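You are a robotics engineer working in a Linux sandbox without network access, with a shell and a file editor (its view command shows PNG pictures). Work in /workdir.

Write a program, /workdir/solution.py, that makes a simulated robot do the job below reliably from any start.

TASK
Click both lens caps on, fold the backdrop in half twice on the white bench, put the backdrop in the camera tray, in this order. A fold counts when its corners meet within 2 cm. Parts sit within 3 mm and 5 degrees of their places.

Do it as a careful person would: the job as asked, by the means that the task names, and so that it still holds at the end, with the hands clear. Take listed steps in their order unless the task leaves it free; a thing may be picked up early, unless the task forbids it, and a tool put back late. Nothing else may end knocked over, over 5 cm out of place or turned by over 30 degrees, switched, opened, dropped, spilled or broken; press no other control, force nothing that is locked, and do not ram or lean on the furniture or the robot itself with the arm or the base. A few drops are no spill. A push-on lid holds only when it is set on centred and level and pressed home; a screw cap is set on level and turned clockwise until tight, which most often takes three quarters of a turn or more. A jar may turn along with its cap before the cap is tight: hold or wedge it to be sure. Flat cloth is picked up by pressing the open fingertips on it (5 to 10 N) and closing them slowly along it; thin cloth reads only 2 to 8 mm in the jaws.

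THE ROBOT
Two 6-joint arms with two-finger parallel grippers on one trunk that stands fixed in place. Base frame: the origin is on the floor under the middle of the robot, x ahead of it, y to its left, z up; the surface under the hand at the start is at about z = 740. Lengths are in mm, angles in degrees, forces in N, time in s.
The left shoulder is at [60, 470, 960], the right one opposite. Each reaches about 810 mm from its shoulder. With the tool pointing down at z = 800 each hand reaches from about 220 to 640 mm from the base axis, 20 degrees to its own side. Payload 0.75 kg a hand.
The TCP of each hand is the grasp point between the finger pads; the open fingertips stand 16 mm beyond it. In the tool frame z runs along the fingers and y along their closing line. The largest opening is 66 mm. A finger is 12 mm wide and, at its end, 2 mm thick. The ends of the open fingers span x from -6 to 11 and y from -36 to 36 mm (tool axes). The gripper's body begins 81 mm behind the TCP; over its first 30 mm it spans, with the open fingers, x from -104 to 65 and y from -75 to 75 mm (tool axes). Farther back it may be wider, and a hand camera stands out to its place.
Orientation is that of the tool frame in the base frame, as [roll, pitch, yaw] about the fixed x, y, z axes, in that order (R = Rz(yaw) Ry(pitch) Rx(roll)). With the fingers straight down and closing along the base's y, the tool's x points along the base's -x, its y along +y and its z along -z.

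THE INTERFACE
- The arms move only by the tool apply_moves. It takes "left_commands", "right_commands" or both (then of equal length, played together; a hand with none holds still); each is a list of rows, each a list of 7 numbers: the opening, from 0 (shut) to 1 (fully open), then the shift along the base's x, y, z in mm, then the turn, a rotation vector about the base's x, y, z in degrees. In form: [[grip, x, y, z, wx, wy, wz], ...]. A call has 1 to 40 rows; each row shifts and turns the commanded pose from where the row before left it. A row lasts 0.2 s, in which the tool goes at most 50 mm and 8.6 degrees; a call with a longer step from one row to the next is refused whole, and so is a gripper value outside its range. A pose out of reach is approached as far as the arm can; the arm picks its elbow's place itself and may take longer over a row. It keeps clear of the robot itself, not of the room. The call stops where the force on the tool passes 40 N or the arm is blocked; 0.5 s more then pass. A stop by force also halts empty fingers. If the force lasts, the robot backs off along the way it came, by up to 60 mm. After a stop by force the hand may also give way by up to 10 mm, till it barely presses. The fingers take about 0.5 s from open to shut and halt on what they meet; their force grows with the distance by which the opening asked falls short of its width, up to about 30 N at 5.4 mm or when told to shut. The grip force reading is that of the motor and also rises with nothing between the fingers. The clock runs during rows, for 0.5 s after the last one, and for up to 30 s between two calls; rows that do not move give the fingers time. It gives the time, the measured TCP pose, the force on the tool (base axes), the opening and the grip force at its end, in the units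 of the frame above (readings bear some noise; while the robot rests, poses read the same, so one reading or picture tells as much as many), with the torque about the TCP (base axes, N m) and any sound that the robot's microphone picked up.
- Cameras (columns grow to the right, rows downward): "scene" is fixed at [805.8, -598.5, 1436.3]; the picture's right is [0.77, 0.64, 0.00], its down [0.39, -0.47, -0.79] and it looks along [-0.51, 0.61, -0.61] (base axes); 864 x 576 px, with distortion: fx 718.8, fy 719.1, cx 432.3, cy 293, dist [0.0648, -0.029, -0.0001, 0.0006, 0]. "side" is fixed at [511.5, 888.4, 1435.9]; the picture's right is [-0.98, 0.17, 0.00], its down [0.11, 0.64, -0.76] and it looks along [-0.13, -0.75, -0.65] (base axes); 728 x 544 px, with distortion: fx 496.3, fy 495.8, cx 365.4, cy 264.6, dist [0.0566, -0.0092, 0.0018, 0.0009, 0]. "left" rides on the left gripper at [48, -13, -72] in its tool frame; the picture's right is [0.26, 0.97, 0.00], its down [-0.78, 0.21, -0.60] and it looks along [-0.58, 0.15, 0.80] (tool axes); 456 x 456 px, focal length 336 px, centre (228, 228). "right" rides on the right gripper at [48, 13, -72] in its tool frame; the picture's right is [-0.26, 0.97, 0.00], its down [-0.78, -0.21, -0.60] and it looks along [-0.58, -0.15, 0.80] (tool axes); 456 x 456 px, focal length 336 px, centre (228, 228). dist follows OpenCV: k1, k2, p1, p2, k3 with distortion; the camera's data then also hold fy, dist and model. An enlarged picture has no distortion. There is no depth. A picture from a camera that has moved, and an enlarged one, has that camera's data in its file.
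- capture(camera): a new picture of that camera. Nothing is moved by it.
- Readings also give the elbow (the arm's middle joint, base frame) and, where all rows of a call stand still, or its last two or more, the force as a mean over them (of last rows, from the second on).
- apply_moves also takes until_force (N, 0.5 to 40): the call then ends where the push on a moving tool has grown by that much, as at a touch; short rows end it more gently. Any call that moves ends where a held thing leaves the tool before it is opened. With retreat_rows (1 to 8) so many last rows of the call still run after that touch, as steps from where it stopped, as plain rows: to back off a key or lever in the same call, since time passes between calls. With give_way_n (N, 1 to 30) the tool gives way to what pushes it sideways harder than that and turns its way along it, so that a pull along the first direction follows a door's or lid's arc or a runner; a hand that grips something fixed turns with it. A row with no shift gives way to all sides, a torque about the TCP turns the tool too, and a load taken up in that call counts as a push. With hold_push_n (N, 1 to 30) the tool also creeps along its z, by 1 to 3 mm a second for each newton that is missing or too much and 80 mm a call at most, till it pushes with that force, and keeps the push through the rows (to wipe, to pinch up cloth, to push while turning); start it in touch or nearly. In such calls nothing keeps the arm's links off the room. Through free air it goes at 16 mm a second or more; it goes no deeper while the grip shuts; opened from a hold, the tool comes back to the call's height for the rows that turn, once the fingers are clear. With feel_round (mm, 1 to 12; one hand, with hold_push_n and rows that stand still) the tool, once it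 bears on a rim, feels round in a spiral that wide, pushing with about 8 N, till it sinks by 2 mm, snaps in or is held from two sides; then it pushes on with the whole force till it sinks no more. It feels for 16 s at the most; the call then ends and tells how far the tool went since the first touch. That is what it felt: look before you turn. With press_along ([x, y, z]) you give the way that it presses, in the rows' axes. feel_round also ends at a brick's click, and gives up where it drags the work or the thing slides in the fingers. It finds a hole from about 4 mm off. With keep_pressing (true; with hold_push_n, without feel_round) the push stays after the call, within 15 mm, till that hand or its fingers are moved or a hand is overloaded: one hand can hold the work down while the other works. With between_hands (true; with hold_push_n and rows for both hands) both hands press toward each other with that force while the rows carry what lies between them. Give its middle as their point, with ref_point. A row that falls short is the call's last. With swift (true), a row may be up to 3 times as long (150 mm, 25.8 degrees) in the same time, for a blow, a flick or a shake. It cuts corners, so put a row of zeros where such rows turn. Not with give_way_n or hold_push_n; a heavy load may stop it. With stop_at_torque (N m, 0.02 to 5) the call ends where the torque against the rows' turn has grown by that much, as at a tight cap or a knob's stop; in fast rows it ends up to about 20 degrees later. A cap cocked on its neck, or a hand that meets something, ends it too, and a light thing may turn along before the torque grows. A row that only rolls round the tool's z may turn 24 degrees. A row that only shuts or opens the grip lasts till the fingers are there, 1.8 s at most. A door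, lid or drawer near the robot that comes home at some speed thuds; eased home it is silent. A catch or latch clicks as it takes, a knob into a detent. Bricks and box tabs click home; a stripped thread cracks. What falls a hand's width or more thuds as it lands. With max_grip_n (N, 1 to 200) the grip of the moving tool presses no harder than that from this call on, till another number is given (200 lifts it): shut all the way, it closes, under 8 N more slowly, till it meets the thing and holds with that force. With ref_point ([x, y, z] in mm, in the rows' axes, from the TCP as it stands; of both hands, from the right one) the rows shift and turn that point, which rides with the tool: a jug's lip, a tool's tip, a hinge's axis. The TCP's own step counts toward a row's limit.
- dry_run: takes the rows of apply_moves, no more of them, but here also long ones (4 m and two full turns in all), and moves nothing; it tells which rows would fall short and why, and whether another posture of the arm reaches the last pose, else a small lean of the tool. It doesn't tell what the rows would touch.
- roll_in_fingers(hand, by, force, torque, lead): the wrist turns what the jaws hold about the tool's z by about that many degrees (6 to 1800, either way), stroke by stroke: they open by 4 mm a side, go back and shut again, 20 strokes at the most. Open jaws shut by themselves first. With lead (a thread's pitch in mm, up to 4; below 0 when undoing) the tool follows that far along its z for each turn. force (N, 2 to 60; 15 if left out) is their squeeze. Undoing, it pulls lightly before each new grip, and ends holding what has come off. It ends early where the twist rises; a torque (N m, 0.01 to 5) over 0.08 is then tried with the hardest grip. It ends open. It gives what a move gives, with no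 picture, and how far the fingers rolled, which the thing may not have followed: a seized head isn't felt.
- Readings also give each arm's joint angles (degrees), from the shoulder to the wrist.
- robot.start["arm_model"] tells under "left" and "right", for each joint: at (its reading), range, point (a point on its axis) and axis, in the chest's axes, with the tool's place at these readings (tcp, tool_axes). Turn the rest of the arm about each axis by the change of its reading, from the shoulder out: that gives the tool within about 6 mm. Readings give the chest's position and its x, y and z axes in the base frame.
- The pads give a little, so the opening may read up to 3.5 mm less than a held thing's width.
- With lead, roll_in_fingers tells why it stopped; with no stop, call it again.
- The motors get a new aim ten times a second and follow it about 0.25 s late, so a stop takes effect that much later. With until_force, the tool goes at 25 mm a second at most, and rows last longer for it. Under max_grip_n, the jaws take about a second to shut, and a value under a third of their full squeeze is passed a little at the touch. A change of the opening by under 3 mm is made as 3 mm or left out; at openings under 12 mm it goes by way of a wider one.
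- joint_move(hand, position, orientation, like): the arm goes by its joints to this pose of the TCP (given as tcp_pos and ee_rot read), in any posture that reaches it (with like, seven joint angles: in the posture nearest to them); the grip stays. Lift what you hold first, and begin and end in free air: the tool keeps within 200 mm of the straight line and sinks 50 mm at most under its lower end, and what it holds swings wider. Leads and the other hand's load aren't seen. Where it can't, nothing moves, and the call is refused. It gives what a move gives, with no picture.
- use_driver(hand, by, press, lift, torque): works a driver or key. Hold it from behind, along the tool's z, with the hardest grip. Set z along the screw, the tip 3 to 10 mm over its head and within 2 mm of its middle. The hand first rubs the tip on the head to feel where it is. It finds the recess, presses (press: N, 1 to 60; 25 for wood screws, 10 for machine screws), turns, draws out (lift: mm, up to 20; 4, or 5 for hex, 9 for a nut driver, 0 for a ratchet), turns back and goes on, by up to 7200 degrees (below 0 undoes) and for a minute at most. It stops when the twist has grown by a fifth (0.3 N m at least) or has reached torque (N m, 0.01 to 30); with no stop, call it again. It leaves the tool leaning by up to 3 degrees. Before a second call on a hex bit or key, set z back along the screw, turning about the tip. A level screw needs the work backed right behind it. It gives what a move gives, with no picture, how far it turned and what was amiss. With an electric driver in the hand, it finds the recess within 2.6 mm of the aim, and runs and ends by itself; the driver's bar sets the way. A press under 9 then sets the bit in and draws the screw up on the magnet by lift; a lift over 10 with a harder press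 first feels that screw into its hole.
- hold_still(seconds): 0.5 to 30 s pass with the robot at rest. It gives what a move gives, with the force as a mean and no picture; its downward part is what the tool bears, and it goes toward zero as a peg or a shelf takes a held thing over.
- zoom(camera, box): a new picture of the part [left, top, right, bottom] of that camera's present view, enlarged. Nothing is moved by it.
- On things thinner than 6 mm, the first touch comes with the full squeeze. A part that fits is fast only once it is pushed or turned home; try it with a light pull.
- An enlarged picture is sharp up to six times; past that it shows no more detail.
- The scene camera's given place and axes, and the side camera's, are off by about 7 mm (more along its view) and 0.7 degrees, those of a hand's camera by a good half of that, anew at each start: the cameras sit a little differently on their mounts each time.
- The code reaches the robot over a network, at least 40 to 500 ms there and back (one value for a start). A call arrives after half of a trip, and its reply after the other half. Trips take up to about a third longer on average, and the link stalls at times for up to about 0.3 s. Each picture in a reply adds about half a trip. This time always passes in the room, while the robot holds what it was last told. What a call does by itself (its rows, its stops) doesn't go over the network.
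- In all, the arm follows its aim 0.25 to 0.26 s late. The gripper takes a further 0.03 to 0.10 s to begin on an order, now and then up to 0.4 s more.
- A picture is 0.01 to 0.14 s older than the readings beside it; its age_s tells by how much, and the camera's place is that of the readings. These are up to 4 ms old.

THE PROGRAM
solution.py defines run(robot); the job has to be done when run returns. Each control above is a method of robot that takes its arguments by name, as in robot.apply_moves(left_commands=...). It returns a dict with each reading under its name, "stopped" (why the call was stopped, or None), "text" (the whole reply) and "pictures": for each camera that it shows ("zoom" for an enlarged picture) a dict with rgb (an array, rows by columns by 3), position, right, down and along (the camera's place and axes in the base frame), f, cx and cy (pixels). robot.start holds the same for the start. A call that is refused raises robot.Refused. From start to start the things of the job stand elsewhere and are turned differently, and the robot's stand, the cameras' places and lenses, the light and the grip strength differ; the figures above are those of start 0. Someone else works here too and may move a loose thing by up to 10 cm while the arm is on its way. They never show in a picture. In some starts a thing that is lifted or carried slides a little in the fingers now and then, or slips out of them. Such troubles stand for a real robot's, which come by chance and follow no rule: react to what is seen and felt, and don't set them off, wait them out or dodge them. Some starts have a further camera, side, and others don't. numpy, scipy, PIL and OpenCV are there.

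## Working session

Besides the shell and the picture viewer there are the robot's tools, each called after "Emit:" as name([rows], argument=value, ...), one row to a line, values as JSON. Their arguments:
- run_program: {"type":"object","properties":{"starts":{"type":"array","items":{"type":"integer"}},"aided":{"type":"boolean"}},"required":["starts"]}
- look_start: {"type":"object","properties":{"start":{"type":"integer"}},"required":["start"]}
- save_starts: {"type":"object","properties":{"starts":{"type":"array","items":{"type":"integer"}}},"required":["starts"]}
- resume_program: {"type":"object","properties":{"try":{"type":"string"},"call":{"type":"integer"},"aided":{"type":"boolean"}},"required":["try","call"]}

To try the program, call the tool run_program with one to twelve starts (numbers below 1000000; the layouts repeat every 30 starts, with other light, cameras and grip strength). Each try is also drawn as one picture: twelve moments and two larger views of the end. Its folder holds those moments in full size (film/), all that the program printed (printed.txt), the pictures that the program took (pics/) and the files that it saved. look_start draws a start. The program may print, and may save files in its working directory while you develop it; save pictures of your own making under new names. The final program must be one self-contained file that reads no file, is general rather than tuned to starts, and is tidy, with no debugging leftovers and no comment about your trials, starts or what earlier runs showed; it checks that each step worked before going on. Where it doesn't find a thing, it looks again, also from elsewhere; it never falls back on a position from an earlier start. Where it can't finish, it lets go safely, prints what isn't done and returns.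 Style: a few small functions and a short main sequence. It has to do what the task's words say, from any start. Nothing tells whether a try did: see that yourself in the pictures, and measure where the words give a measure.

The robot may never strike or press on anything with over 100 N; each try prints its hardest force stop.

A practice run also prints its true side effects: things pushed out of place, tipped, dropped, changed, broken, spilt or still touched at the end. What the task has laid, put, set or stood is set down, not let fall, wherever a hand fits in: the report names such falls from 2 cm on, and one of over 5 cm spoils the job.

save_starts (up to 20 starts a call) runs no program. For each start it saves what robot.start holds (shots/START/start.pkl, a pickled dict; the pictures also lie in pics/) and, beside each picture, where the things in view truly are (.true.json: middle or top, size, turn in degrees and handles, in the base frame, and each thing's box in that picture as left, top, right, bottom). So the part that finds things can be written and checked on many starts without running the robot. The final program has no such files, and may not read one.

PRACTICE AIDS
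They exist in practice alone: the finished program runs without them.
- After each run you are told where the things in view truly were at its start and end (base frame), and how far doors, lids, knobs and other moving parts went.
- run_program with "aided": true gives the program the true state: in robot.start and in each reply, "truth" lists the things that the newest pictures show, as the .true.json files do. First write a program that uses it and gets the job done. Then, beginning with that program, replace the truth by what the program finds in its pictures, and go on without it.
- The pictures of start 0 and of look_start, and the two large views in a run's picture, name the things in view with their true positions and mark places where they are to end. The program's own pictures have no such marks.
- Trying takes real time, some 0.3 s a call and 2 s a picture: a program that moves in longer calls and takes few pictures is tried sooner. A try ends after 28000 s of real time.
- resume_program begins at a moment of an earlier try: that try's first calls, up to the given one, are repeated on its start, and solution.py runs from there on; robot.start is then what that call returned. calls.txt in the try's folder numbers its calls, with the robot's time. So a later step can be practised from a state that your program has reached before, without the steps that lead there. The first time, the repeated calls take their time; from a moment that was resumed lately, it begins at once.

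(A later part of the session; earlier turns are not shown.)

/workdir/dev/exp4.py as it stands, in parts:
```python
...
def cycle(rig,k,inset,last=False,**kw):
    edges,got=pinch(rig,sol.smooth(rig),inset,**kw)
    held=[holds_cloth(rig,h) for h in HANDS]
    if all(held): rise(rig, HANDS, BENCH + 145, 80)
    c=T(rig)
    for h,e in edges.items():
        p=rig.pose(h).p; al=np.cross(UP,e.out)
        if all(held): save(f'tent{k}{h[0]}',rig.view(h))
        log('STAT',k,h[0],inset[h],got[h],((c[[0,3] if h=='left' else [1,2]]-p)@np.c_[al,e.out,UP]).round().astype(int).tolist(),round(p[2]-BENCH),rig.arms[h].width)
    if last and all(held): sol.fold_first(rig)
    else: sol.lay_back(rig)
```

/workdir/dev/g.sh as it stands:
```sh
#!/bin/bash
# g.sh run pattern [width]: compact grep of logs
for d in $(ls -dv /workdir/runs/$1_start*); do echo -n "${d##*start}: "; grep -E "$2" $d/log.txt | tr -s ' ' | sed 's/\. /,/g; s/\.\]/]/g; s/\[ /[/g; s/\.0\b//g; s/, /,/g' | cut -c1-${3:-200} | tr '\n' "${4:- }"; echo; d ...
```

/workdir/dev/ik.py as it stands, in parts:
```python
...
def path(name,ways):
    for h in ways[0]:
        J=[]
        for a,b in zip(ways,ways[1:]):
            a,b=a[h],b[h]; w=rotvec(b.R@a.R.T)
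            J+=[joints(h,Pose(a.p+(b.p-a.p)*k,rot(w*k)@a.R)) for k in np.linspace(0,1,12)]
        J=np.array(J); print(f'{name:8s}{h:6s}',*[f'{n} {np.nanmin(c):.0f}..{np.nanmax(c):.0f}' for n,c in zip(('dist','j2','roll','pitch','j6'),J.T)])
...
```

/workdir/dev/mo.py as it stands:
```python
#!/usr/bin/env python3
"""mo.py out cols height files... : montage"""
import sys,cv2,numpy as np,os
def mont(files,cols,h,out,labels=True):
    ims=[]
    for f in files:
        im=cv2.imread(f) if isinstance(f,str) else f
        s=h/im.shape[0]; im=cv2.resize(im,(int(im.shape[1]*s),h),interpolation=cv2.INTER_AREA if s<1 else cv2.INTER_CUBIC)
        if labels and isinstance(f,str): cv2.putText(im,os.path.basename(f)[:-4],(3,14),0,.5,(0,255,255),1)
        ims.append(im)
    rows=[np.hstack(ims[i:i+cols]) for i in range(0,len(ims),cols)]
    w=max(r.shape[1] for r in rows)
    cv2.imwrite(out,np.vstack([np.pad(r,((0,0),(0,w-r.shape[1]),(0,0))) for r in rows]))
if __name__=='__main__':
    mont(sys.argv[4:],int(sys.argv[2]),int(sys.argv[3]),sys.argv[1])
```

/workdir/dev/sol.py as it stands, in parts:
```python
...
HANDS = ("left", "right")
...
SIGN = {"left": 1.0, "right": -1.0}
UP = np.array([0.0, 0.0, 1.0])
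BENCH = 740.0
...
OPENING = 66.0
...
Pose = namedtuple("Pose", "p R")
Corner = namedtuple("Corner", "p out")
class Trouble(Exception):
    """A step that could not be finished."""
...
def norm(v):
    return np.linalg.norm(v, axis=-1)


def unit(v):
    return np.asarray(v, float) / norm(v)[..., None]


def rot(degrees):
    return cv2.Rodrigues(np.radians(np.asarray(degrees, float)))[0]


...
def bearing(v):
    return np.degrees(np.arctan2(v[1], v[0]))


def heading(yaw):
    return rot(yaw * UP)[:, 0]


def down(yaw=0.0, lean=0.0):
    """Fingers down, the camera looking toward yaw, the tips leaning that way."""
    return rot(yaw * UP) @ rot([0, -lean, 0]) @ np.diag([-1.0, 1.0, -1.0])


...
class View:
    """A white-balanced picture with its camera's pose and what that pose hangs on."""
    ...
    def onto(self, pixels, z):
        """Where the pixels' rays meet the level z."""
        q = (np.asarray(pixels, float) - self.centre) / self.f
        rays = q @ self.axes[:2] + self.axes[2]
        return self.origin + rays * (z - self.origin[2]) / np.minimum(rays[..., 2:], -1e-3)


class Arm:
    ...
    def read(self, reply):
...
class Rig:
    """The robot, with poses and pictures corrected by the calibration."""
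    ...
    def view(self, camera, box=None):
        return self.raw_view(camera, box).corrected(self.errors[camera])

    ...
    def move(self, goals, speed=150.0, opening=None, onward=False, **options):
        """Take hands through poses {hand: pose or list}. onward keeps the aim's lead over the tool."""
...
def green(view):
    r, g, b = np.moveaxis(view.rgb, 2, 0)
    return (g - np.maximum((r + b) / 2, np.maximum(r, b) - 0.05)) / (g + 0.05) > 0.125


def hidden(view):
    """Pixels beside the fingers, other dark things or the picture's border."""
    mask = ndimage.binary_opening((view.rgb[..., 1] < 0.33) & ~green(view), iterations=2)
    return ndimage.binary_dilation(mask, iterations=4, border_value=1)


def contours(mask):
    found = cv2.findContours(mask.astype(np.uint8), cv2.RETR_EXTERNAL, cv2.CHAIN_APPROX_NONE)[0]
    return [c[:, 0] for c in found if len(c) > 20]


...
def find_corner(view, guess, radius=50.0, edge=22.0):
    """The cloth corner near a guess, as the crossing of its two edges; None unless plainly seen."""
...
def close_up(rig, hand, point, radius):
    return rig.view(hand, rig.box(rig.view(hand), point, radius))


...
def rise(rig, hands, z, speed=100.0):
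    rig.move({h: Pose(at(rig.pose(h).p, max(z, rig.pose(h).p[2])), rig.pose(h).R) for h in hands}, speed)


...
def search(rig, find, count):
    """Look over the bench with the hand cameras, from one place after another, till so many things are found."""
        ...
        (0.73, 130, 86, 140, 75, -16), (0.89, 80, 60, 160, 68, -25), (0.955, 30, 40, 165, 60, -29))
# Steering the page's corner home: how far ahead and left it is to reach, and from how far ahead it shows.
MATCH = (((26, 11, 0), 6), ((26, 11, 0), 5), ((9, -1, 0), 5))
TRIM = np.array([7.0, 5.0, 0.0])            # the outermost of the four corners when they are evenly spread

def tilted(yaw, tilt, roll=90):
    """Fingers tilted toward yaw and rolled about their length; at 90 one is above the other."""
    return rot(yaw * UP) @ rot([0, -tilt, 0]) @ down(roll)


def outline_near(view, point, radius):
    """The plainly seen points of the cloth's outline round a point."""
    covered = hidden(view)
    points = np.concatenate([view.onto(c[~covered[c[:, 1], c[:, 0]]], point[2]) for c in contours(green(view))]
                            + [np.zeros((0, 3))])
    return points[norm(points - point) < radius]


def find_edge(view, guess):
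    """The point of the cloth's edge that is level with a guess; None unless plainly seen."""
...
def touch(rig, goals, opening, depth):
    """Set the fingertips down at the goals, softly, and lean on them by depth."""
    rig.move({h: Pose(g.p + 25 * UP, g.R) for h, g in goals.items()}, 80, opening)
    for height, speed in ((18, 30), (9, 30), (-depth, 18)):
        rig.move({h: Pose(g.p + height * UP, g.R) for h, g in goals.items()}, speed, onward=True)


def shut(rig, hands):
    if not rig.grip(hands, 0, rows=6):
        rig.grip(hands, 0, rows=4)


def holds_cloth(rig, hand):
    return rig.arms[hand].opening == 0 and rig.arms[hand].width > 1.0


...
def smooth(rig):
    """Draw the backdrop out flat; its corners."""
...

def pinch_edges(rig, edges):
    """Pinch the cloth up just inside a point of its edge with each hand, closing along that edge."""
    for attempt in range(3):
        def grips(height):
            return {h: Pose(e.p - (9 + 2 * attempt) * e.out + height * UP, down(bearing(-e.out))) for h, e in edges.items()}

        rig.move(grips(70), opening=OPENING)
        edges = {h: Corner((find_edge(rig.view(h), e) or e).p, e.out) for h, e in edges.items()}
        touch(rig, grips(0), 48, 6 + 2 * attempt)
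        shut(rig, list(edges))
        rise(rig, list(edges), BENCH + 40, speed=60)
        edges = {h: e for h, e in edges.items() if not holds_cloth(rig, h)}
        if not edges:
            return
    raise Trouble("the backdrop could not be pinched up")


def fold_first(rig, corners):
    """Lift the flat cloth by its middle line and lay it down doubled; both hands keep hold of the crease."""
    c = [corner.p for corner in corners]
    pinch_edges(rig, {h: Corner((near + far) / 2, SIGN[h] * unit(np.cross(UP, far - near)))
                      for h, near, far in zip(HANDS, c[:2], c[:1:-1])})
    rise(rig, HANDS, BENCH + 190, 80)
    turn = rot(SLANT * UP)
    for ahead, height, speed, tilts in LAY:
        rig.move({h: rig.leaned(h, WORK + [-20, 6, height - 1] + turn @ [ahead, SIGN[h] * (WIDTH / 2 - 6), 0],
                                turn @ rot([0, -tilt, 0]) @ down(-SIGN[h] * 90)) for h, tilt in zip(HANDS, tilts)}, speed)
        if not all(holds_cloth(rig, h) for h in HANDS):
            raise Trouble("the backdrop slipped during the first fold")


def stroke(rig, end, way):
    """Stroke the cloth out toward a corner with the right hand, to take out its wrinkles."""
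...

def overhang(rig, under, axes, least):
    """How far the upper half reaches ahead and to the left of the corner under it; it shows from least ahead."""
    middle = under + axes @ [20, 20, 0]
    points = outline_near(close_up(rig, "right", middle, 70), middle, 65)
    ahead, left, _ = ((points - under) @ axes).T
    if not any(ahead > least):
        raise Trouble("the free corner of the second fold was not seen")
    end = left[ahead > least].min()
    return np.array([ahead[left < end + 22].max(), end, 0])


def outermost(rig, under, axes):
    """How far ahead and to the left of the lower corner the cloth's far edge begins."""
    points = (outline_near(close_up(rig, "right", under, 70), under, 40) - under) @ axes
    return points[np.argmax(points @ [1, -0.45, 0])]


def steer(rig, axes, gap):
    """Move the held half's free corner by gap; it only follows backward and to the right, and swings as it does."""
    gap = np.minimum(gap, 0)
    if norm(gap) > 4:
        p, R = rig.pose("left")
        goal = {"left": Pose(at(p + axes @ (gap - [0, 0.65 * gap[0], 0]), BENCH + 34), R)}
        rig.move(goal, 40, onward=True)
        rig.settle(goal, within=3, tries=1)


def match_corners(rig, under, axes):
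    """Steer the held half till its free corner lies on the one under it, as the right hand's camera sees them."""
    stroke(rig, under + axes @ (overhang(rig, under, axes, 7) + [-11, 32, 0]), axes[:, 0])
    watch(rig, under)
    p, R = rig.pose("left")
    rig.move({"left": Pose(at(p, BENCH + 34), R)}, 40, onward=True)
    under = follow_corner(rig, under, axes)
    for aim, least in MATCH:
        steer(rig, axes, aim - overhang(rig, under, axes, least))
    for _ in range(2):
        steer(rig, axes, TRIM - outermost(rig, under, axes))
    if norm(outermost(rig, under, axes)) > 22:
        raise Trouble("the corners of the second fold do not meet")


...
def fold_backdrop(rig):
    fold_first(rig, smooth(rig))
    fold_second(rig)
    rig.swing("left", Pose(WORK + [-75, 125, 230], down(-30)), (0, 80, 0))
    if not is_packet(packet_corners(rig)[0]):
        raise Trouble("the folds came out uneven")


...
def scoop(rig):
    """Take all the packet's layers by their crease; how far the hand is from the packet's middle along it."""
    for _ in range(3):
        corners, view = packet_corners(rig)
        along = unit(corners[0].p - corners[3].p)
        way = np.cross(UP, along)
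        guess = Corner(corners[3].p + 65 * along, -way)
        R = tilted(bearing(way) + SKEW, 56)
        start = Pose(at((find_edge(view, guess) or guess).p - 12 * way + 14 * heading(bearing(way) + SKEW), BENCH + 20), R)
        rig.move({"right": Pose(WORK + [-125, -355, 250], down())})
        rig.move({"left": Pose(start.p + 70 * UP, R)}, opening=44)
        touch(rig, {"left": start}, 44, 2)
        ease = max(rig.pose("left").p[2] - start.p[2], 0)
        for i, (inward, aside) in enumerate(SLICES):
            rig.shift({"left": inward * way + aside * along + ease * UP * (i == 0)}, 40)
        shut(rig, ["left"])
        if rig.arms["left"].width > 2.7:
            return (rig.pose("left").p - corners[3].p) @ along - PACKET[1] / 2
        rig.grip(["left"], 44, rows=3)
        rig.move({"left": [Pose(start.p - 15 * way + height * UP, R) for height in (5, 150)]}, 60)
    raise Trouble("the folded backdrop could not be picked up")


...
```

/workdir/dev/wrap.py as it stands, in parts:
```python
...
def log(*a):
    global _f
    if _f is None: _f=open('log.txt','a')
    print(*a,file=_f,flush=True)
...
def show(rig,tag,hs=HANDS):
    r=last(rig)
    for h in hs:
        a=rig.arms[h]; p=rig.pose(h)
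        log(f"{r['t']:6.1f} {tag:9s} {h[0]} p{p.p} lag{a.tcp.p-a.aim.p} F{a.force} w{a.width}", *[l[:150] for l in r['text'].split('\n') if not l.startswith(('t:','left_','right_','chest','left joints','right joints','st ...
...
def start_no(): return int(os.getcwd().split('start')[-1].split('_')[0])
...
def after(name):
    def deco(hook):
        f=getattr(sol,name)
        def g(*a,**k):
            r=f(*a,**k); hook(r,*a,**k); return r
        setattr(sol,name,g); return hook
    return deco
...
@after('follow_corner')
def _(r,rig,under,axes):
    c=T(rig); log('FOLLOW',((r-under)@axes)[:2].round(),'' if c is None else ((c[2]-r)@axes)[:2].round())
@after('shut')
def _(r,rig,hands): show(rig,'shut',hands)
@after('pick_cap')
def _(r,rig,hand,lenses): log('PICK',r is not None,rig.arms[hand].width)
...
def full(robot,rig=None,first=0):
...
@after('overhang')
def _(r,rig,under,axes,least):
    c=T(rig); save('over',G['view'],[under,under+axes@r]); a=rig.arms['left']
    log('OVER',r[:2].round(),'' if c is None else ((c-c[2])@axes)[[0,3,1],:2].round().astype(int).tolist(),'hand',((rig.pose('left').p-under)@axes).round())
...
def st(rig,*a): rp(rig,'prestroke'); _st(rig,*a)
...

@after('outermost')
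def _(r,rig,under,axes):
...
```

```bash
cd /workdir && python3 - <<'E'
s=open('dev/sol.py').read()
s=s.replace('''def shut(rig, hands):
    if not rig.grip(hands, 0, rows=6):
        rig.grip(hands, 0, rows=4)


''','')
a=s.index('def pinch_edges'); b=s.index('    rise(rig, HANDS, BENCH + 190, 80)')
s=s[:a]+'''def pinch_middle(rig, corners, depth):
    """Pinch the flat cloth up in the middle of both side edges; unless both hands get it at once, they let go."""
    def grips(height):
        return {h: Pose(e.p - 9 * e.out + height * UP, down(bearing(-e.out))) for h, e in edges.items()}

    c = [corner.p for corner in corners]
    edges = {h: Corner((near + far) / 2, SIGN[h] * unit(np.cross(UP, far - near)))
             for h, near, far in zip(HANDS, c[:2], c[:1:-1])}
    rig.move(grips(70), opening=OPENING)
    edges = {h: Corner((find_edge(rig.view(h), e) or e).p, e.out) for h, e in edges.items()}
    touch(rig, grips(0), 48, depth)
    if rig.grip(HANDS, 0, rows=6):
        rise(rig, HANDS, BENCH + 40, speed=60)
        if all(holds_cloth(rig, h) for h in HANDS):
            return True
    rig.grip(HANDS, 48, rows=4)
    rise(rig, HANDS, BENCH + 100, speed=60)
    return False


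def fold_first(rig):
    """Lift the flat cloth by its middle line and lay it down doubled; both hands keep hold of the crease."""
    if not any(pinch_middle(rig, smooth(rig), depth) for depth in (6, 7, 8, 9)):
        raise Trouble("the backdrop could not be pinched up")
'''+s[b:]
s=s.replace("    fold_first(rig, smooth(rig))\n","    fold_first(rig)\n")
s=s.replace('''        shut(rig, ["left"])
''','''        if not rig.grip(["left"], 0, rows=6):
            rig.grip(["left"], 0, rows=4)
''')
open('dev/sol.py','w').write(s)
w=open('dev/wrap.py').read()
w=w.replace("""@after('shut')
def _(r,rig,hands): show(rig,'shut',hands)
""","""@after('pinch_middle')
def _(r,rig,*a): log('PINCH',r,[rig.arms[h].width for h in HANDS])
""")
open('dev/wrap.py','w').write(w)
E
cat > dev/exp6.py <<'E'
from wrap import *
_grip=Rig.grip; st={'n':0}
def grip(rig,hands,opening,rows=1):
    if tuple(hands)==HANDS and opening==0 and rows==6 and st['n']==0:
        st['n']=1; k=start_no()%3
        if k==0: _grip(rig,hands,8,5); return False
        if k==1: _grip(rig,hands,0,6); return False
        r=_grip(rig,['right'],0,6); rig.arms['left'].opening=48; return r
    return _grip(rig,hands,opening,rows)
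Rig.grip=grip
E
cat > solution.py <<'E'
import sys; sys.path.insert(0,'/workdir/dev')
from exp6 import *
def run(robot): full(robot)
E
python3 -c "import sys; sys.path.insert(0,'dev'); import exp6"; grep -n 'shut(' dev/sol.py
```

```text
(no output)
```

Emit:
run_program(starts=[130,132,133,134,135,136,137,138,140], aided=true)

```text
start 130: the program ran to its end; ended at 270 s after 223 calls; force stops 0; side effects: none; picture: runs/067_start130/film.png
truly, at the start (base frame, mm): lens cap middle [332.0, -256.0, 747.0], turned -95.0 degrees; lens cap middle [372.0, -370.0, 747.0], turned -89.0 degrees; backdrop middle [495.0, 29.0, 751.0], its own corners [[350.0, 154.0, 741.0], [403.0, -125.0, 741.0], [639.0, -96.0, 741.0], [592.0, 188.0, 741.0]], 53% lying open; white bench top [595.0, 470.0, 740.0], turned -90.0 degrees; backdrop tray top [465.0, 405.0, 744.0], turned -90.0 degrees; camera tray middle [465.0, 405.0, 757.0], turned -90.0 degrees
truly, at the end (base frame, mm): lens cap middle [529.0, -290.0, 821.0], turned -96.0 degrees; lens cap middle [461.0, -290.0, 821.0], turned -88.0 degrees; backdrop middle [459.0, 397.0, 749.0], its own corners [[533.0, 306.0, 750.0], [534.0, 299.0, 746.0], [535.0, 299.0, 748.0], [537.0, 306.0, 748.0]], 27% lying open; white bench top [595.0, 470.0, 740.0], turned -90.0 degrees; backdrop tray top [465.0, 405.0, 744.0], turned -90.0 degrees; camera tray middle [465.0, 405.0, 757.0], turned -90.0 degrees; stack tube middle [525.0, 610.0, 790.0], turned -90.0 degrees; test slug middle [395.0, 640.0, 752.0], turned -90.0 degrees; test slug middle [375.0, 720.0, 752.0], turned -90.0 degrees; tube bridge middle [515.0, 710.0, 763.0], turned -95.0 degrees; filter bowl middle [575.0, -630.0, 790.0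], turned -90.0 degrees

start 132: the program ran to its end; ended at 276 s after 222 calls; force stops 0; side effects: none; picture: runs/067_start132/film.png
truly, at the start (base frame, mm): lens cap middle [409.0, -167.0, 747.0], turned -60.0 degrees; lens cap middle [326.0, -305.0, 747.0], turned -85.0 degrees; backdrop middle [495.0, 29.0, 751.0], its own corners [[350.0, 154.0, 741.0], [403.0, -125.0, 741.0], [639.0, -96.0, 741.0], [592.0, 188.0, 741.0]], 53% lying open; white bench top [595.0, 470.0, 740.0], turned -90.0 degrees; backdrop tray top [465.0, 405.0, 744.0], turned -90.0 degrees; camera tray middle [465.0, 405.0, 757.0], turned -90.0 degrees
truly, at the end (base frame, mm): lens cap middle [461.0, -290.0, 821.0], turned -6.0 degrees; lens cap middle [529.0, -290.0, 821.0], turned -86.0 degrees; backdrop middle [455.0, 406.0, 749.0], its own corners [[524.0, 310.0, 749.0], [534.0, 313.0, 746.0], [533.0, 311.0, 747.0], [530.0, 314.0, 749.0]], 26% lying open; white bench top [595.0, 470.0, 740.0], turned -90.0 degrees; backdrop tray top [465.0, 405.0, 744.0], turned -90.0 degrees; camera tray middle [465.0, 405.0, 757.0], turned -90.0 degrees; stack tube middle [525.0, 610.0, 790.0], turned -90.0 degrees; test slug middle [395.0, 640.0, 752.0], turned -90.0 degrees; test slug middle [375.0, 720.0, 752.0], turned -90.0 degrees; tube bridge middle [515.0, 710.0, 763.0], turned -95.0 degrees; filter bowl middle [575.0, -630.0, 790.0], turned -90.0 degrees

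start 133: the program ran to its end; ended at 272 s after 222 calls; force stops 0; side effects: none; picture: runs/067_start133/film.png
truly, at the start (base frame, mm): lens cap middle [357.0, -236.0, 747.0], turned -69.0 degrees; lens cap middle [336.0, -313.0, 747.0], turned -108.0 degrees; backdrop middle [495.0, 29.0, 751.0], its own corners [[350.0, 154.0, 741.0], [403.0, -125.0, 741.0], [639.0, -96.0, 741.0], [592.0, 188.0, 741.0]], 53% lying open; white bench top [595.0, 470.0, 740.0], turned -90.0 degrees; backdrop tray top [465.0, 405.0, 744.0], turned -90.0 degrees
truly, at the end (base frame, mm): lens cap middle [461.0, -290.0, 821.0], turned -90.0 degrees; lens cap middle [529.0, -290.0, 821.0], turned -108.0 degrees; backdrop middle [467.0, 398.0, 750.0], its own corners [[543.0, 313.0, 750.0], [548.0, 305.0, 746.0], [550.0, 303.0, 748.0], [550.0, 313.0, 749.0]], 28% lying open; white bench top [595.0, 470.0, 740.0], turned -90.0 degrees; backdrop tray top [465.0, 405.0, 744.0], turned -90.0 degrees; camera tray middle [465.0, 405.0, 757.0], turned -90.0 degrees; stack tube middle [525.0, 610.0, 790.0], turned -90.0 degrees; test slug middle [395.0, 640.0, 752.0], turned -90.0 degrees; test slug middle [375.0, 720.0, 752.0], turned -90.0 degrees; tube bridge middle [515.0, 710.0, 763.0], turned -95.0 degrees; filter bowl middle [575.0, -630.0, 790.0], turned -90.0 degrees

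start 134: the program ran to its end; ended at 330 s after 223 calls; force stops 0; side effects: none; picture: runs/067_start134/film.png
truly, at the start (base frame, mm): lens cap middle [351.0, -218.0, 747.0], turned -53.0 degrees; lens cap middle [399.0, -361.0, 747.0], turned -82.0 degrees; backdrop middle [495.0, 29.0, 751.0], its own corners [[350.0, 154.0, 741.0], [403.0, -125.0, 741.0], [639.0, -96.0, 741.0], [592.0, 188.0, 741.0]], 53% lying open; white bench top [595.0, 470.0, 740.0], turned -90.0 degrees; backdrop tray top [465.0, 405.0, 744.0], turned -90.0 degrees
truly, at the end (base frame, mm): lens cap middle [529.0, -290.0, 821.0], turned -54.0 degrees; lens cap middle [461.0, -290.0, 821.0], turned -93.0 degrees; backdrop middle [458.0, 403.0, 749.0], its own corners [[525.0, 309.0, 749.0], [530.0, 300.0, 747.0], [530.0, 300.0, 748.0], [531.0, 313.0, 749.0]], 27% lying open; white bench top [595.0, 470.0, 740.0], turned -90.0 degrees; backdrop tray top [465.0, 405.0, 744.0], turned -90.0 degrees; camera tray middle [465.0, 405.0, 757.0], turned -90.0 degrees; stack tube middle [525.0, 610.0, 790.0], turned -90.0 degrees; test slug middle [395.0, 640.0, 752.0], turned -90.0 degrees; test slug middle [375.0, 720.0, 752.0], turned -90.0 degrees; tube bridge middle [515.0, 710.0, 763.0], turned -95.0 degrees; filter bowl middle [575.0, -630.0, 790.0], turned -90.0 degrees

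start 135: the program ran to its end; ended at 305 s after 231 calls; force stops 0; side effects: none; picture: runs/067_start135/film.png
truly, at the start (base frame, mm): lens cap middle [468.0, -151.0, 747.0], turned -68.0 degrees; lens cap middle [386.0, -282.0, 747.0], turned -95.0 degrees; backdrop middle [495.0, 29.0, 751.0], its own corners [[350.0, 154.0, 741.0], [403.0, -125.0, 741.0], [639.0, -96.0, 741.0], [592.0, 188.0, 741.0]], 53% lying open; white bench top [595.0, 470.0, 740.0], turned -90.0 degrees; backdrop tray top [465.0, 405.0, 744.0], turned -90.0 degrees; camera tray middle [465.0, 405.0, 757.0], turned -90.0 degrees
truly, at the end (base frame, mm): lens cap middle [529.0, -290.0, 821.0], turned -12.0 degrees; lens cap middle [461.0, -290.0, 821.0], turned -99.0 degrees; backdrop middle [465.0, 395.0, 749.0], its own corners [[538.0, 306.0, 749.0], [530.0, 286.0, 747.0], [529.0, 283.0, 749.0], [544.0, 311.0, 746.0]], 28% lying open; white bench top [595.0, 470.0, 740.0], turned -90.0 degrees; backdrop tray top [465.0, 405.0, 744.0], turned -90.0 degrees; camera tray middle [465.0, 405.0, 757.0], turned -90.0 degrees; stack tube middle [525.0, 610.0, 790.0], turned -90.0 degrees; test slug middle [395.0, 640.0, 752.0], turned -90.0 degrees; test slug middle [375.0, 720.0, 752.0], turned -90.0 degrees; tube bridge middle [515.0, 710.0, 763.0], turned -95.0 degrees; filter bowl middle [575.0, -630.0, 790.0], turned -90.0 degrees

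start 136: the program ran to its end; ended at 325 s after 222 calls; force stops 0; side effects: none; picture: runs/067_start136/film.png
truly, at the start (base frame, mm): lens cap middle [360.0, -212.0, 747.0], turned -50.0 degrees; lens cap middle [454.0, -191.0, 747.0], turned -67.0 degrees; backdrop middle [495.0, 29.0, 751.0], its own corners [[350.0, 154.0, 741.0], [403.0, -125.0, 741.0], [639.0, -96.0, 741.0], [592.0, 188.0, 741.0]], 53% lying open; white bench top [595.0, 470.0, 740.0], turned -90.0 degrees; backdrop tray top [465.0, 405.0, 744.0], turned -90.0 degrees; camera tray middle [465.0, 405.0, 757.0], turned -90.0 degrees
truly, at the end (base frame, mm): lens cap middle [529.0, -290.0, 821.0], turned -55.0 degrees; lens cap middle [461.0, -290.0, 821.0], turned -16.0 degrees; backdrop middle [457.0, 391.0, 749.0], its own corners [[539.0, 305.0, 750.0], [540.0, 302.0, 746.0], [539.0, 297.0, 747.0], [545.0, 307.0, 749.0]], 28% lying open; white bench top [595.0, 470.0, 740.0], turned -90.0 degrees; backdrop tray top [465.0, 405.0, 744.0], turned -90.0 degrees; camera tray middle [465.0, 405.0, 757.0], turned -90.0 degrees; stack tube middle [525.0, 610.0, 790.0], turned -90.0 degrees; test slug middle [395.0, 640.0, 752.0], turned -90.0 degrees; test slug middle [375.0, 720.0, 752.0], turned -90.0 degrees; tube bridge middle [515.0, 710.0, 763.0], turned -95.0 degrees; filter bowl middle [575.0, -630.0, 790.0], turned -90.0 degrees

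start 137: the program ran to its end; ended at 290 s after 223 calls; force stops 0; side effects: none; picture: runs/067_start137/film.png
truly, at the start (base frame, mm): lens cap middle [319.0, -245.0, 747.0], turned -89.0 degrees; lens cap middle [333.0, -362.0, 747.0], turned -90.0 degrees; backdrop middle [495.0, 29.0, 751.0], its own corners [[350.0, 154.0, 741.0], [403.0, -125.0, 741.0], [639.0, -96.0, 741.0], [592.0, 188.0, 741.0]], 53% lying open; white bench top [595.0, 470.0, 740.0], turned -90.0 degrees; backdrop tray top [465.0, 405.0, 744.0], turned -90.0 degrees; camera tray middle [465.0, 405.0, 757.0], turned -90.0 degrees
truly, at the end (base frame, mm): lens cap middle [529.0, -290.0, 821.0], turned -88.0 degrees; lens cap middle [461.0, -290.0, 821.0], turned -83.0 degrees; backdrop middle [452.0, 401.0, 749.0], its own corners [[524.0, 307.0, 749.0], [528.0, 306.0, 745.0], [530.0, 305.0, 747.0], [530.0, 310.0, 749.0]], 26% lying open; white bench top [595.0, 470.0, 740.0], turned -90.0 degrees; backdrop tray top [465.0, 405.0, 744.0], turned -90.0 degrees; camera tray middle [465.0, 405.0, 757.0], turned -90.0 degrees; stack tube middle [525.0, 610.0, 790.0], turned -90.0 degrees; test slug middle [395.0, 640.0, 752.0], turned -90.0 degrees; tube bridge middle [515.0, 710.0, 763.0], turned -95.0 degrees; test slug middle [375.0, 720.0, 752.0], turned -90.0 degrees; filter bowl middle [575.0, -630.0, 790.0], turned -90.0 degrees

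start 138: the program ran to its end; ended at 295 s after 223 calls; force stops 0; side effects: none; picture: runs/067_start138/film.png
truly, at the start (base frame, mm): lens cap middle [309.0, -250.0, 747.0], turned -61.0 degrees; lens cap middle [469.0, -375.0, 747.0], turned -87.0 degrees; backdrop middle [495.0, 29.0, 751.0], its own corners [[350.0, 154.0, 741.0], [403.0, -125.0, 741.0], [639.0, -96.0, 741.0], [592.0, 188.0, 741.0]], 53% lying open; white bench top [595.0, 470.0, 740.0], turned -90.0 degrees; backdrop tray top [465.0, 405.0, 744.0], turned -90.0 degrees; camera tray middle [465.0, 405.0, 757.0], turned -90.0 degrees
truly, at the end (base frame, mm): lens cap middle [529.0, -290.0, 821.0], turned -57.0 degrees; lens cap middle [461.0, -290.0, 821.0], turned -146.0 degrees; backdrop middle [452.0, 400.0, 749.0], its own corners [[525.0, 306.0, 749.0], [531.0, 310.0, 747.0], [529.0, 305.0, 747.0], [530.0, 307.0, 748.0]], 27% lying open; white bench top [595.0, 470.0, 740.0], turned -90.0 degrees; backdrop tray top [465.0, 405.0, 744.0], turned -90.0 degrees; camera tray middle [465.0, 405.0, 757.0], turned -90.0 degrees; stack tube middle [525.0, 610.0, 790.0], turned -90.0 degrees; test slug middle [395.0, 640.0, 752.0], turned -90.0 degrees; tube bridge middle [515.0, 710.0, 763.0], turned -95.0 degrees; test slug middle [375.0, 720.0, 752.0], turned -90.0 degrees; filter bowl middle [575.0, -630.0, 790.0], turned -90.0 degrees

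start 140: the program ran to its end; ended at 332 s after 236 calls; force stops 0; side effects: none; picture: runs/067_start140/film.png
truly, at the start (base frame, mm): lens cap middle [294.0, -271.0, 747.0], turned -56.0 degrees; lens cap middle [353.0, -358.0, 747.0], turned -69.0 degrees; backdrop middle [495.0, 29.0, 751.0], its own corners [[350.0, 154.0, 741.0], [403.0, -125.0, 741.0], [639.0, -96.0, 741.0], [592.0, 188.0, 741.0]], 53% lying open; white bench top [595.0, 470.0, 740.0], turned -90.0 degrees; backdrop tray top [465.0, 405.0, 744.0], turned -90.0 degrees; camera tray middle [465.0, 405.0, 757.0], turned -90.0 degrees
truly, at the end (base frame, mm): lens cap middle [529.0, -290.0, 821.0], turned -58.0 degrees; lens cap middle [461.0, -290.0, 821.0], turned -69.0 degrees; backdrop middle [467.0, 386.0, 750.0], its own corners [[536.0, 288.0, 749.0], [542.0, 292.0, 746.0], [543.0, 291.0, 748.0], [539.0, 289.0, 748.0]], 26% lying open; white bench top [595.0, 470.0, 740.0], turned -90.0 degrees; backdrop tray top [465.0, 405.0, 744.0], turned -90.0 degrees; camera tray middle [465.0, 405.0, 757.0], turned -90.0 degrees; stack tube middle [525.0, 610.0, 790.0], turned -90.0 degrees; test slug middle [395.0, 640.0, 752.0], turned -90.0 degrees; test slug middle [375.0, 720.0, 752.0], turned -90.0 degrees; tube bridge middle [515.0, 710.0, 763.0], turned -95.0 degrees; filter bowl middle [575.0, -630.0, 790.0], turned -90.0 degrees
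```

```bash
cd /workdir && cp dev/sol.py dev/sol_067.py; cp dev/sol_065.py solution.py; dev/g.sh 067 '^(PAIR|PINCH True)|^REP (prestroke|folded|end)|TROUBLE' 90 | sed -E 's/REP //g; s/ at \[[-0-9,]*\]//g; s/\],\[[-0-9,]*\],\[[-0-9,]*\],\[/|/g' | cut -c1-220; grep -E '^(OVER|LOW|PAIR|FOLLOW|TRIM|TROUBLE|W |MV)|REP ' runs/067_start135/log.txt | tr -s ' ' | sed 's/\. /,/g; s/\.\]/]/g; s/\[ /[/g; s/, /,/g; s/ at .*//' | cut -c1-120; python3 dev/mo.py m.png 6 250 runs/067_start135/p*_{low,over,trim,folded,end}.png
```

```text
130: PINCH True [2.4,2.4] PAIR [-3,4] [0,3] prestroke 45 [[25,16|35,25]] folded 7 [[1,-2|5,2]] end 8 [[-2,7|2,7]] 
132: PINCH True [2.3,2.3] PAIR [-3,6] [1,5] prestroke 45 [[21,18|32,27]] folded 13 [[-7,-8|0,-4]] end 11 [[-10,-2|-4,2]] 
133: PINCH True [2.4,2.4] PAIR [-3,5] [-1,4] prestroke 47 [[23,21|35,30]] folded 10 [[-5,-3|4,3]] end 12 [[-6,9|1,9]] 
134: PINCH True [2,2.5] PAIR [-2,5] [1,3] prestroke 49 [[15,23|29,38]] folded 15 [[-6,-2|4,9]] end 13 [[-5,9|1,13]] 
135: PINCH True [2.2,2.3] PAIR [-4,6] [-6,3] prestroke 403 [[5,402|10,397]] prestroke 66 [[23,38|37,50]] folded 28 [[1,11|10,22]] end 32 [[8,22|14,26]] 
136: PINCH True [2.3,2.3] PAIR [0,7] [0,5] prestroke 62 [[35,24|47,36]] folded 12 [[-3,-6|5,2]] end 12 [[0,6|6,8]] 
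137: PINCH True [2.3,2.3] PAIR [-4,4] [-2,4] prestroke 53 [[36,28|39,34]] folded 10 [[-2,-5|5,1]] end 7 [[-5,2|1,4]] 
138: PINCH True [2.6,2.1] PAIR [-3,5] [4,8] prestroke 48 [[21,18|34,27]] folded 13 [[-5,-7|2,-2]] end 7 [[-5,-2|0,0]] 
140: PINCH True [2.5,2.1] PAIR [-2,6] [0,4] prestroke 40 [[29,15|34,20]] folded 15 [[-8,-9|-1,-5]] end 8 [[-6,-4|-4,-2]] 
PAIR [-4,6] [-6,3]
LOW None [[-9.0,-10.0,1.0],[-3.0,-13.0,3.0]]
REP prestroke 403 [[5,402],[-3,1],[3,-1],[10,397]]
REP stroked 392 [[-2,389],[0,2],[0,-2],[3,381]]
LOW [1,-7] [[-5.0,-11.0,0.0],[-5.0,-16.0,2.0]]
OVER [34,38] [[25,42],[39,53],[3,7]] hand [-108,26,20]
REP prestroke 66 [[23,38],[2,4],[-2,-4],[37,50]]
REP stroked 54 [[27,27],[2,4],[-2,-4],[33,38]]
FOLLOW [-2,-6] [-3,-10]
OVER [29,14] [[28,30],[35,41],[4,7]] hand [-109,34,16]
OVER [28,10] [[28,30],[35,41],[4,7]] hand [-109,34,16]
OVER [28,10] [[28,30],[35,41],[4,7]] hand [-109,34,16]
TRIM [5,8] [[4,16],[13,25]]
TRIM [5,8] [[4,16],[13,25]]
TRIM [5,8] [[4,16],[13,25]]
REP matched 29 [[2,12],[2,4],[-2,-4],[11,22]]
REP folded 28 [[1,11],[2,4],[-2,-4],[10,22]]
REP scooped 28 [[3,11],[3,3],[-3,-3],[13,20]]
W 3.2 aside -2
MV [469,108,779] w 3.2 [[69,-152,-33],[73,-164,-37],[69,-171,-36],[80,-144,-35]] U20
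MV [470,215,790] w 3.2 [[66,-149,-45],[69,-161,-48],[65,-168,-47],[77,-140,-46]] U20
MV [469,284,791] w 3.2 [[65,-150,-46],[69,-162,-48],[65,-168,-48],[77,-141,-47]] U20
MV [468,343,789] w 3.2 [[72,-144,-44],[75,-156,-47],[72,-163,-46],[82,-136,-46]] U20
MV [467,393,786] w 3.2 [[78,-145,-3],[74,-150,-44],[72,-152,-44],[85,-141,-6]] U8
MV [466,432,776] w 3.2 [[73,-149,-14],[65,-153,-3],[63,-152,3],[79,-146,-22]] U5
MV [465,458,766] w 3.2 [[73,-153,-17],[65,-173,-19],[64,-176,-17],[79,-148,-20]] U24
MV [459,470,877] w 56.2 [[79,-164,-128],[71,-184,-130],[70,-187,-128],[85,-159,-131]] U24
REP end 32 [[8,22],[0,2],[0,-2],[14,26]]
```

View /workdir/m.png

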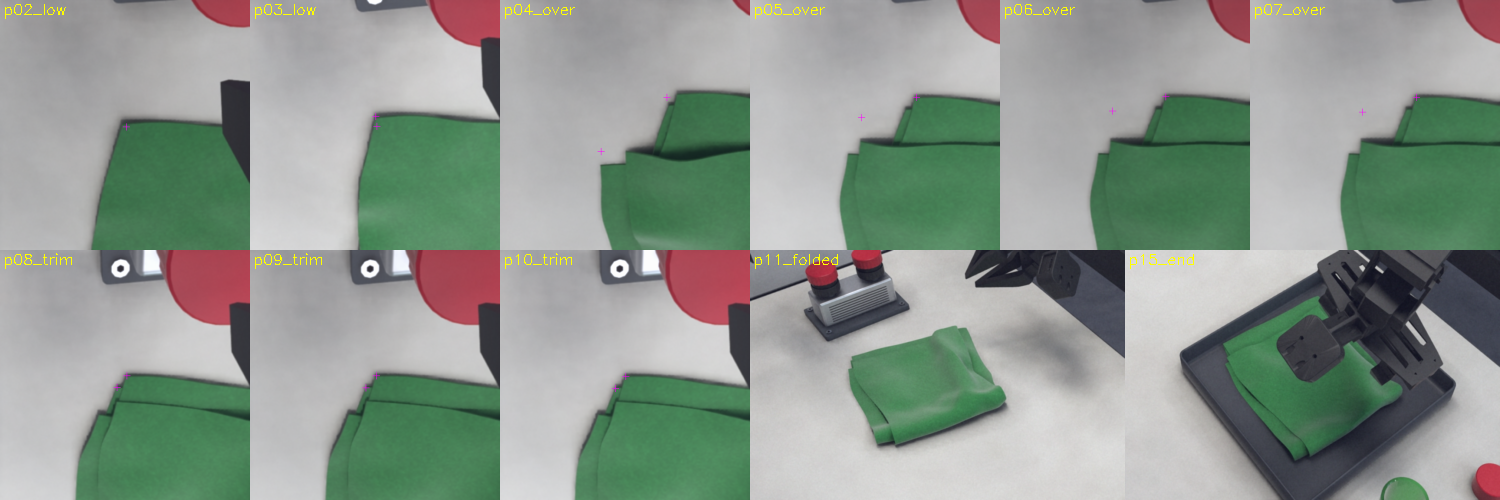

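```bash
cd /workdir
cat > dev/off_steps.py <<'E'
import sys,glob,json,re,pickle; sys.path.insert(0,'/workdir/dev')
from sol import *
def load(d,png,white):
    im=cv2.imread(png); best=None
    for f in sorted(glob.glob(d+'/pics/*_zoom.png'))[-40:]:
        raw=cv2.imread(f)
        if raw.shape!=im.shape: continue
        rgb=cv2.GaussianBlur((raw[...,::-1]/white).astype(np.float32),(0,0),1.0)
        e=abs(np.clip(rgb,0,1.15)[::3,::3,::-1]*220-im[::3,::3]).mean()
        if best is None or e<best[0]: best=e,f,rgb
    j=json.load(open(best[1][:-3]+'json')); j=j.get('camera',j) if isinstance(j.get('camera'),dict) else j
    v=View('right',best[2],np.array(j['position']),np.array([j[k] for k in('right','down','along')]),j['f'],np.array([j['cx'],j['cy']])-.5,None,None)
    m=(im[...,0]>250)&(im[...,1]<5)&(im[...,2]>250); ys,xs=np.nonzero(m)
    return v,xs,ys
if __name__=='__main__':
    out=[]
    for d in sorted(glob.glob('/workdir/runs/06[23467]_start*')):
        white=pickle.load(open(d+'/cal.pkl','rb'))[1]['white']['right']
        lines=[l for l in open(d+'/log.txt') if l.startswith(('OVER','TRIM'))]
        pngs=sorted(glob.glob(d+'/p*_over.png')+glob.glob(d+'/p*_trim.png'))
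        for l,p in zip(lines,pngs):
            v,xs,ys=load(d,p,white); t=eval(re.search(r'\[\[.*\]\]',l).group())
            k=np.argmax(xs); u=np.array([xs[k]-6,np.median(ys[xs==xs[k]])])
            pts=np.concatenate([v.onto(c,742.) for c in contours(green(v))]); cov=hidden(v)
            hid=np.concatenate([cov[c[:,1],c[:,0]] for c in contours(green(v))])
            out.append((p,t,(pts-v.onto(u,742.))@rot(-6*UP),hid))
    pickle.dump(out,open('/workdir/dev/steps.pkl','wb')); print(len(out))
E
time python3 dev/off_steps.py; python3 - <<'E'
import sys,glob,pickle; sys.path.insert(0,'/workdir/dev')
from off_steps import *
for d in ('062_start75','066_start75','067_start135'):
    d='/workdir/runs/'+d; white=pickle.load(open(d+'/cal.pkl','rb'))[1]['white']['right']
    v,xs,ys=load(d,d+'/p02_low.png',white); g=v.onto([xs.mean(),ys.mean()],742.)
    c=max(contours(green(v)),key=len); P=v.onto(c,742.); near=norm(P-g)<30
    print(d[-12:],'hidden share near',hidden(v)[c[near,1],c[near,0]].mean().round(2),'min g',v.rgb[...,1][~green(v)][:].min().round(2),find_corner(v,Corner(g,heading(-51)),22), 'white',white, np.median(v.rgb[:60,:60],axis=(0,1)).round(2))
E
```

```text
320
/062_start75 hidden share near 0.05 min g 0.1 None white [197. 187. 182.] [0.79 0.79 0.79]
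/066_start75 hidden share near 0.07 min g 0.1 None white [197. 187. 182.] [0.77 0.77 0.77]
067_start135 hidden share near 0.15 min g 0.18 None white [190. 182. 170.] [0.72 0.72 0.72]
real	4m28.255s
user	3m55.979s
sys	0m10.160s
```

```bash
cd /workdir && python3 - <<'E'
import sys,glob,pickle; sys.path.insert(0,'/workdir/dev')
from off_steps import *
import sol
def hid2(view):
    mask = ndimage.binary_opening((view.rgb[..., 1] < 0.33) & ~green(view), iterations=max(2,round(view.f/200)))
    return ndimage.binary_dilation(mask, iterations=4, border_value=1)
sol.hidden=hid2
for d in ('062_start75','066_start75','067_start135'):
    d='/workdir/runs/'+d; white=pickle.load(open(d+'/cal.pkl','rb'))[1]['white']['right']
    v,xs,ys=load(d,d+'/p02_low.png',white); g=v.onto([xs.mean(),ys.mean()],742.)
    c=max(contours(green(v)),key=len); P=v.onto(c,742.); near=norm(P-g)<30
    print(d[-12:],round(v.f),hid2(v)[c[near,1],c[near,0]].mean().round(2),find_corner(v,Corner(g,heading(-51)),22) is not None)
D=pickle.load(open('dev/steps.pkl','rb'))
def last_step(P,rise=2.5,w=2):
    P=P[norm(P[:,:2]-[15,20])<55]; ys=np.arange(-30,66,0.5)
    front=np.array([P[P[:,1]<y,0].max(initial=-40) for y in ys]); k=int(2*w)
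    i=np.nonzero(front[k:]-front[:-k]>rise)[0].max()
    return np.array([front[i+k],ys[i]+0.5])
for rise,w in ((2.5,2),(2,2),(2,1.5),(3,2)):
    E=[];bad=[]
    for p,t,P,h in D:
        if '062_start60' in p or '062_start77' in p or '062_start92' in p or '063_start101' in p: continue
        B=last_step(P,rise,w); e=B-t[1]; E.append(e)
        if norm(e)>5: bad.append((p[14:].replace('start','').replace('.png',''),B.round().tolist(),t[1]))
    E=np.array(E); print(rise,w,'median',np.median(E,0).round(1),'mad',np.median(abs(E-np.median(E,0)),0).round(1),'bad',len(bad),'of',len(E))
    if (rise,w)==(2.5,2): print(*bad[:45],sep='\n')
E
```

```text
/062_start75 958 0.01 True
/066_start75 970 0.0 True
067_start135 929 0.0 True
2.5 2 median [ 0.2 -1.5] mad [1. 1.] bad 32 of 307
('062_75/p04_over', [28.0, 33.0], [33, 41])
('062_90/p03_over', [23.0, 24.0], [31, 26])
('062_95/p03_over', [36.0, 32.0], [39, 37])
('063_75/p03_over', [27.0, 30.0], [31, 36])
('063_75/p04_over', [18.0, 20.0], [20, 26])
('063_75/p05_over', [16.0, 18.0], [16, 24])
('063_75/p06_over', [16.0, 17.0], [16, 24])
('064_101/p03_over', [29.0, 24.0], [33, 29])
('064_103/p03_over', [39.0, 20.0], [40, 26])
('064_103/p04_over', [33.0, 11.0], [32, 16])
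('064_104/p07_over', [1.0, -0.0], [2, 7])
('064_105/p03_over', [35.0, 35.0], [42, 43])
('064_107/p07_over', [3.0, 0.0], [-4, 1])
('066_105/p09_trim', [7.0, 4.0], [9, 10])
('066_117/p03_over', [47.0, 30.0], [48, 36])
('066_117/p04_over', [37.0, 17.0], [36, 22])
('066_125/p03_over', [33.0, 33.0], [36, 38])
('066_127/p03_over', [39.0, 28.0], [41, 33])
('066_131/p03_over', [33.0, 26.0], [36, 30])
('066_131/p04_over', [35.0, 17.0], [30, 19])
('066_131/p05_over', [23.0, 10.0], [18, 13])
('066_131/p06_over', [23.0, 10.0], [18, 13])
('066_131/p07_trim', [6.0, 0.0], [-3, 6])
('066_131/p08_trim', [6.0, 0.0], [-3, 6])
('066_131/p09_trim', [6.0, 0.0], [-3, 6])
('066_75/p04_over', [29.0, 32.0], [34, 38])
('067_133/p03_over', [34.0, 27.0], [35, 32])
('067_134/p07_trim', [1.0, -0.0], [3, 11])
('067_134/p08_trim', [1.0, -0.0], [3, 11])
('067_134/p09_trim', [2.0, -0.0], [3, 11])
('067_135/p04_over', [32.0, 45.0], [39, 53])
('067_136/p03_over', [42.0, 39.0], [48, 39])
2 2 median [ 0.3 -1.5] mad [1. 1.] bad 31 of 307
2 1.5 median [ 0.1 -1.5] mad [1. 1.] bad 32 of 307
3 2 median [ 0.2 -1.5] mad [1. 1.] bad 41 of 307
```

```bash
cd /workdir && python3 - <<'E'
s=open('dev/sol.py').read()
s=s.replace('''    """Pixels beside the fingers, other dark things or the picture's border."""
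    mask = ndimage.binary_opening((view.rgb[..., 1] < 0.33) & ~green(view), iterations=2)
''','''    """Pixels beside the fingers, other dark things wider than a hem's shadow, or the picture's border."""
    mask = ndimage.binary_opening((view.rgb[..., 1] < 0.33) & ~green(view), iterations=max(2, round(view.f / 200)))
''')
a=s.index("# Steering the page's corner home"); b=s.index('def tilted')
s=s[:a]+'''# Steering the page's outer corner home: how far ahead and to the left of the lower corner it is to lie.
MATCH = ((22, 16, 0), (22, 16, 0), (5, 3, 0), (7, 5, 0), (7, 5, 0))


'''+s[b:]
a=s.index('def overhang'); b=s.index('def steer')
s=s[:a]+'''def overhang(rig, under, axes):
    """How far the outermost corner, the last step in the outline, lies ahead and to the left of the lower one."""
    middle = under + axes @ [20, 20, 0]
    ahead, left, _ = ((outline_near(close_up(rig, "right", middle, 70), middle, 65) - under) @ axes).T
    lanes = np.arange(-30, 70, 0.5)
    front = np.array([ahead[left < lane].max(initial=-50) for lane in lanes])
    step = np.flatnonzero(front[4:] - front[:-4] > 2.5).max(initial=0)
    return np.array([front[step + 4], lanes[step + 1], 0])


'''+s[b:]
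s=s.replace('''    stroke(rig, under + axes @ (overhang(rig, under, axes, 7) + [-11, 32, 0]), axes[:, 0])
''','''    corner = overhang(rig, under, axes)
    if corner[0] < 10:
        raise Trouble("the free corner of the second fold was not seen")
    stroke(rig, under + axes @ (corner + [-10, 25, 0]), axes[:, 0])
''')
s=s.replace('''    for aim, least in MATCH:
        steer(rig, axes, aim - overhang(rig, under, axes, least))
    for _ in range(2):
        steer(rig, axes, TRIM - outermost(rig, under, axes))
    if norm(outermost(rig, under, axes)) > 22:
''','''    for aim in MATCH:
        steer(rig, axes, aim - overhang(rig, under, axes))
    if norm(overhang(rig, under, axes)) > 20:
''')
open('dev/sol.py','w').write(s)
w=open('dev/wrap.py').read()
w=w.replace("def _(r,rig,under,axes,least):","def _(r,rig,under,axes):")
w=w[:w.index("@after('outermost')")]
open('dev/wrap.py','w').write(w)
import pickle,numpy as np
D=pickle.load(open('dev/steps.pkl','rb'))
def f(P):
    ahead,left,_=P[np.linalg.norm(P[:,:2]-[20,20],axis=1)<65].T
    lanes = np.arange(-30, 70, 0.5)
    front = np.array([ahead[left < lane].max(initial=-50) for lane in lanes])
    step = np.flatnonzero(front[4:] - front[:-4] > 2.5).max(initial=0)
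    return np.array([front[step + 4], lanes[step + 1]])
for name,sel in (('all',lambda P,h:P),('old filter',lambda P,h:P[~h])):
    E=[(p[14:],(f(sel(P,h))-t[1]).round().tolist()) for p,t,P,h in D if not any(k in p for k in('062_start60','062_start77','062_start92','063_start101'))]
    print(name,[e for e in E if e[1][1]>4 or np.hypot(*e[1])>12])
E
grep -n 'TRIM\|outermost(' dev/sol.py; cat > solution.py <<'E'
import sys; sys.path.insert(0,'/workdir/dev')
from wrap import *
def run(robot): full(robot)
E
python3 -c "import sys; sys.path.insert(0,'dev'); import wrap"
```

```text
all [('067_start134/p07_trim.png', [-2.0, -12.0]), ('067_start134/p08_trim.png', [-2.0, -12.0]), ('067_start134/p09_trim.png', [-1.0, -12.0])]
old filter [('067_start134/p07_trim.png', [-2.0, -12.0]), ('067_start134/p08_trim.png', [-2.0, -12.0]), ('067_start134/p09_trim.png', [-1.0, -12.0])]
```

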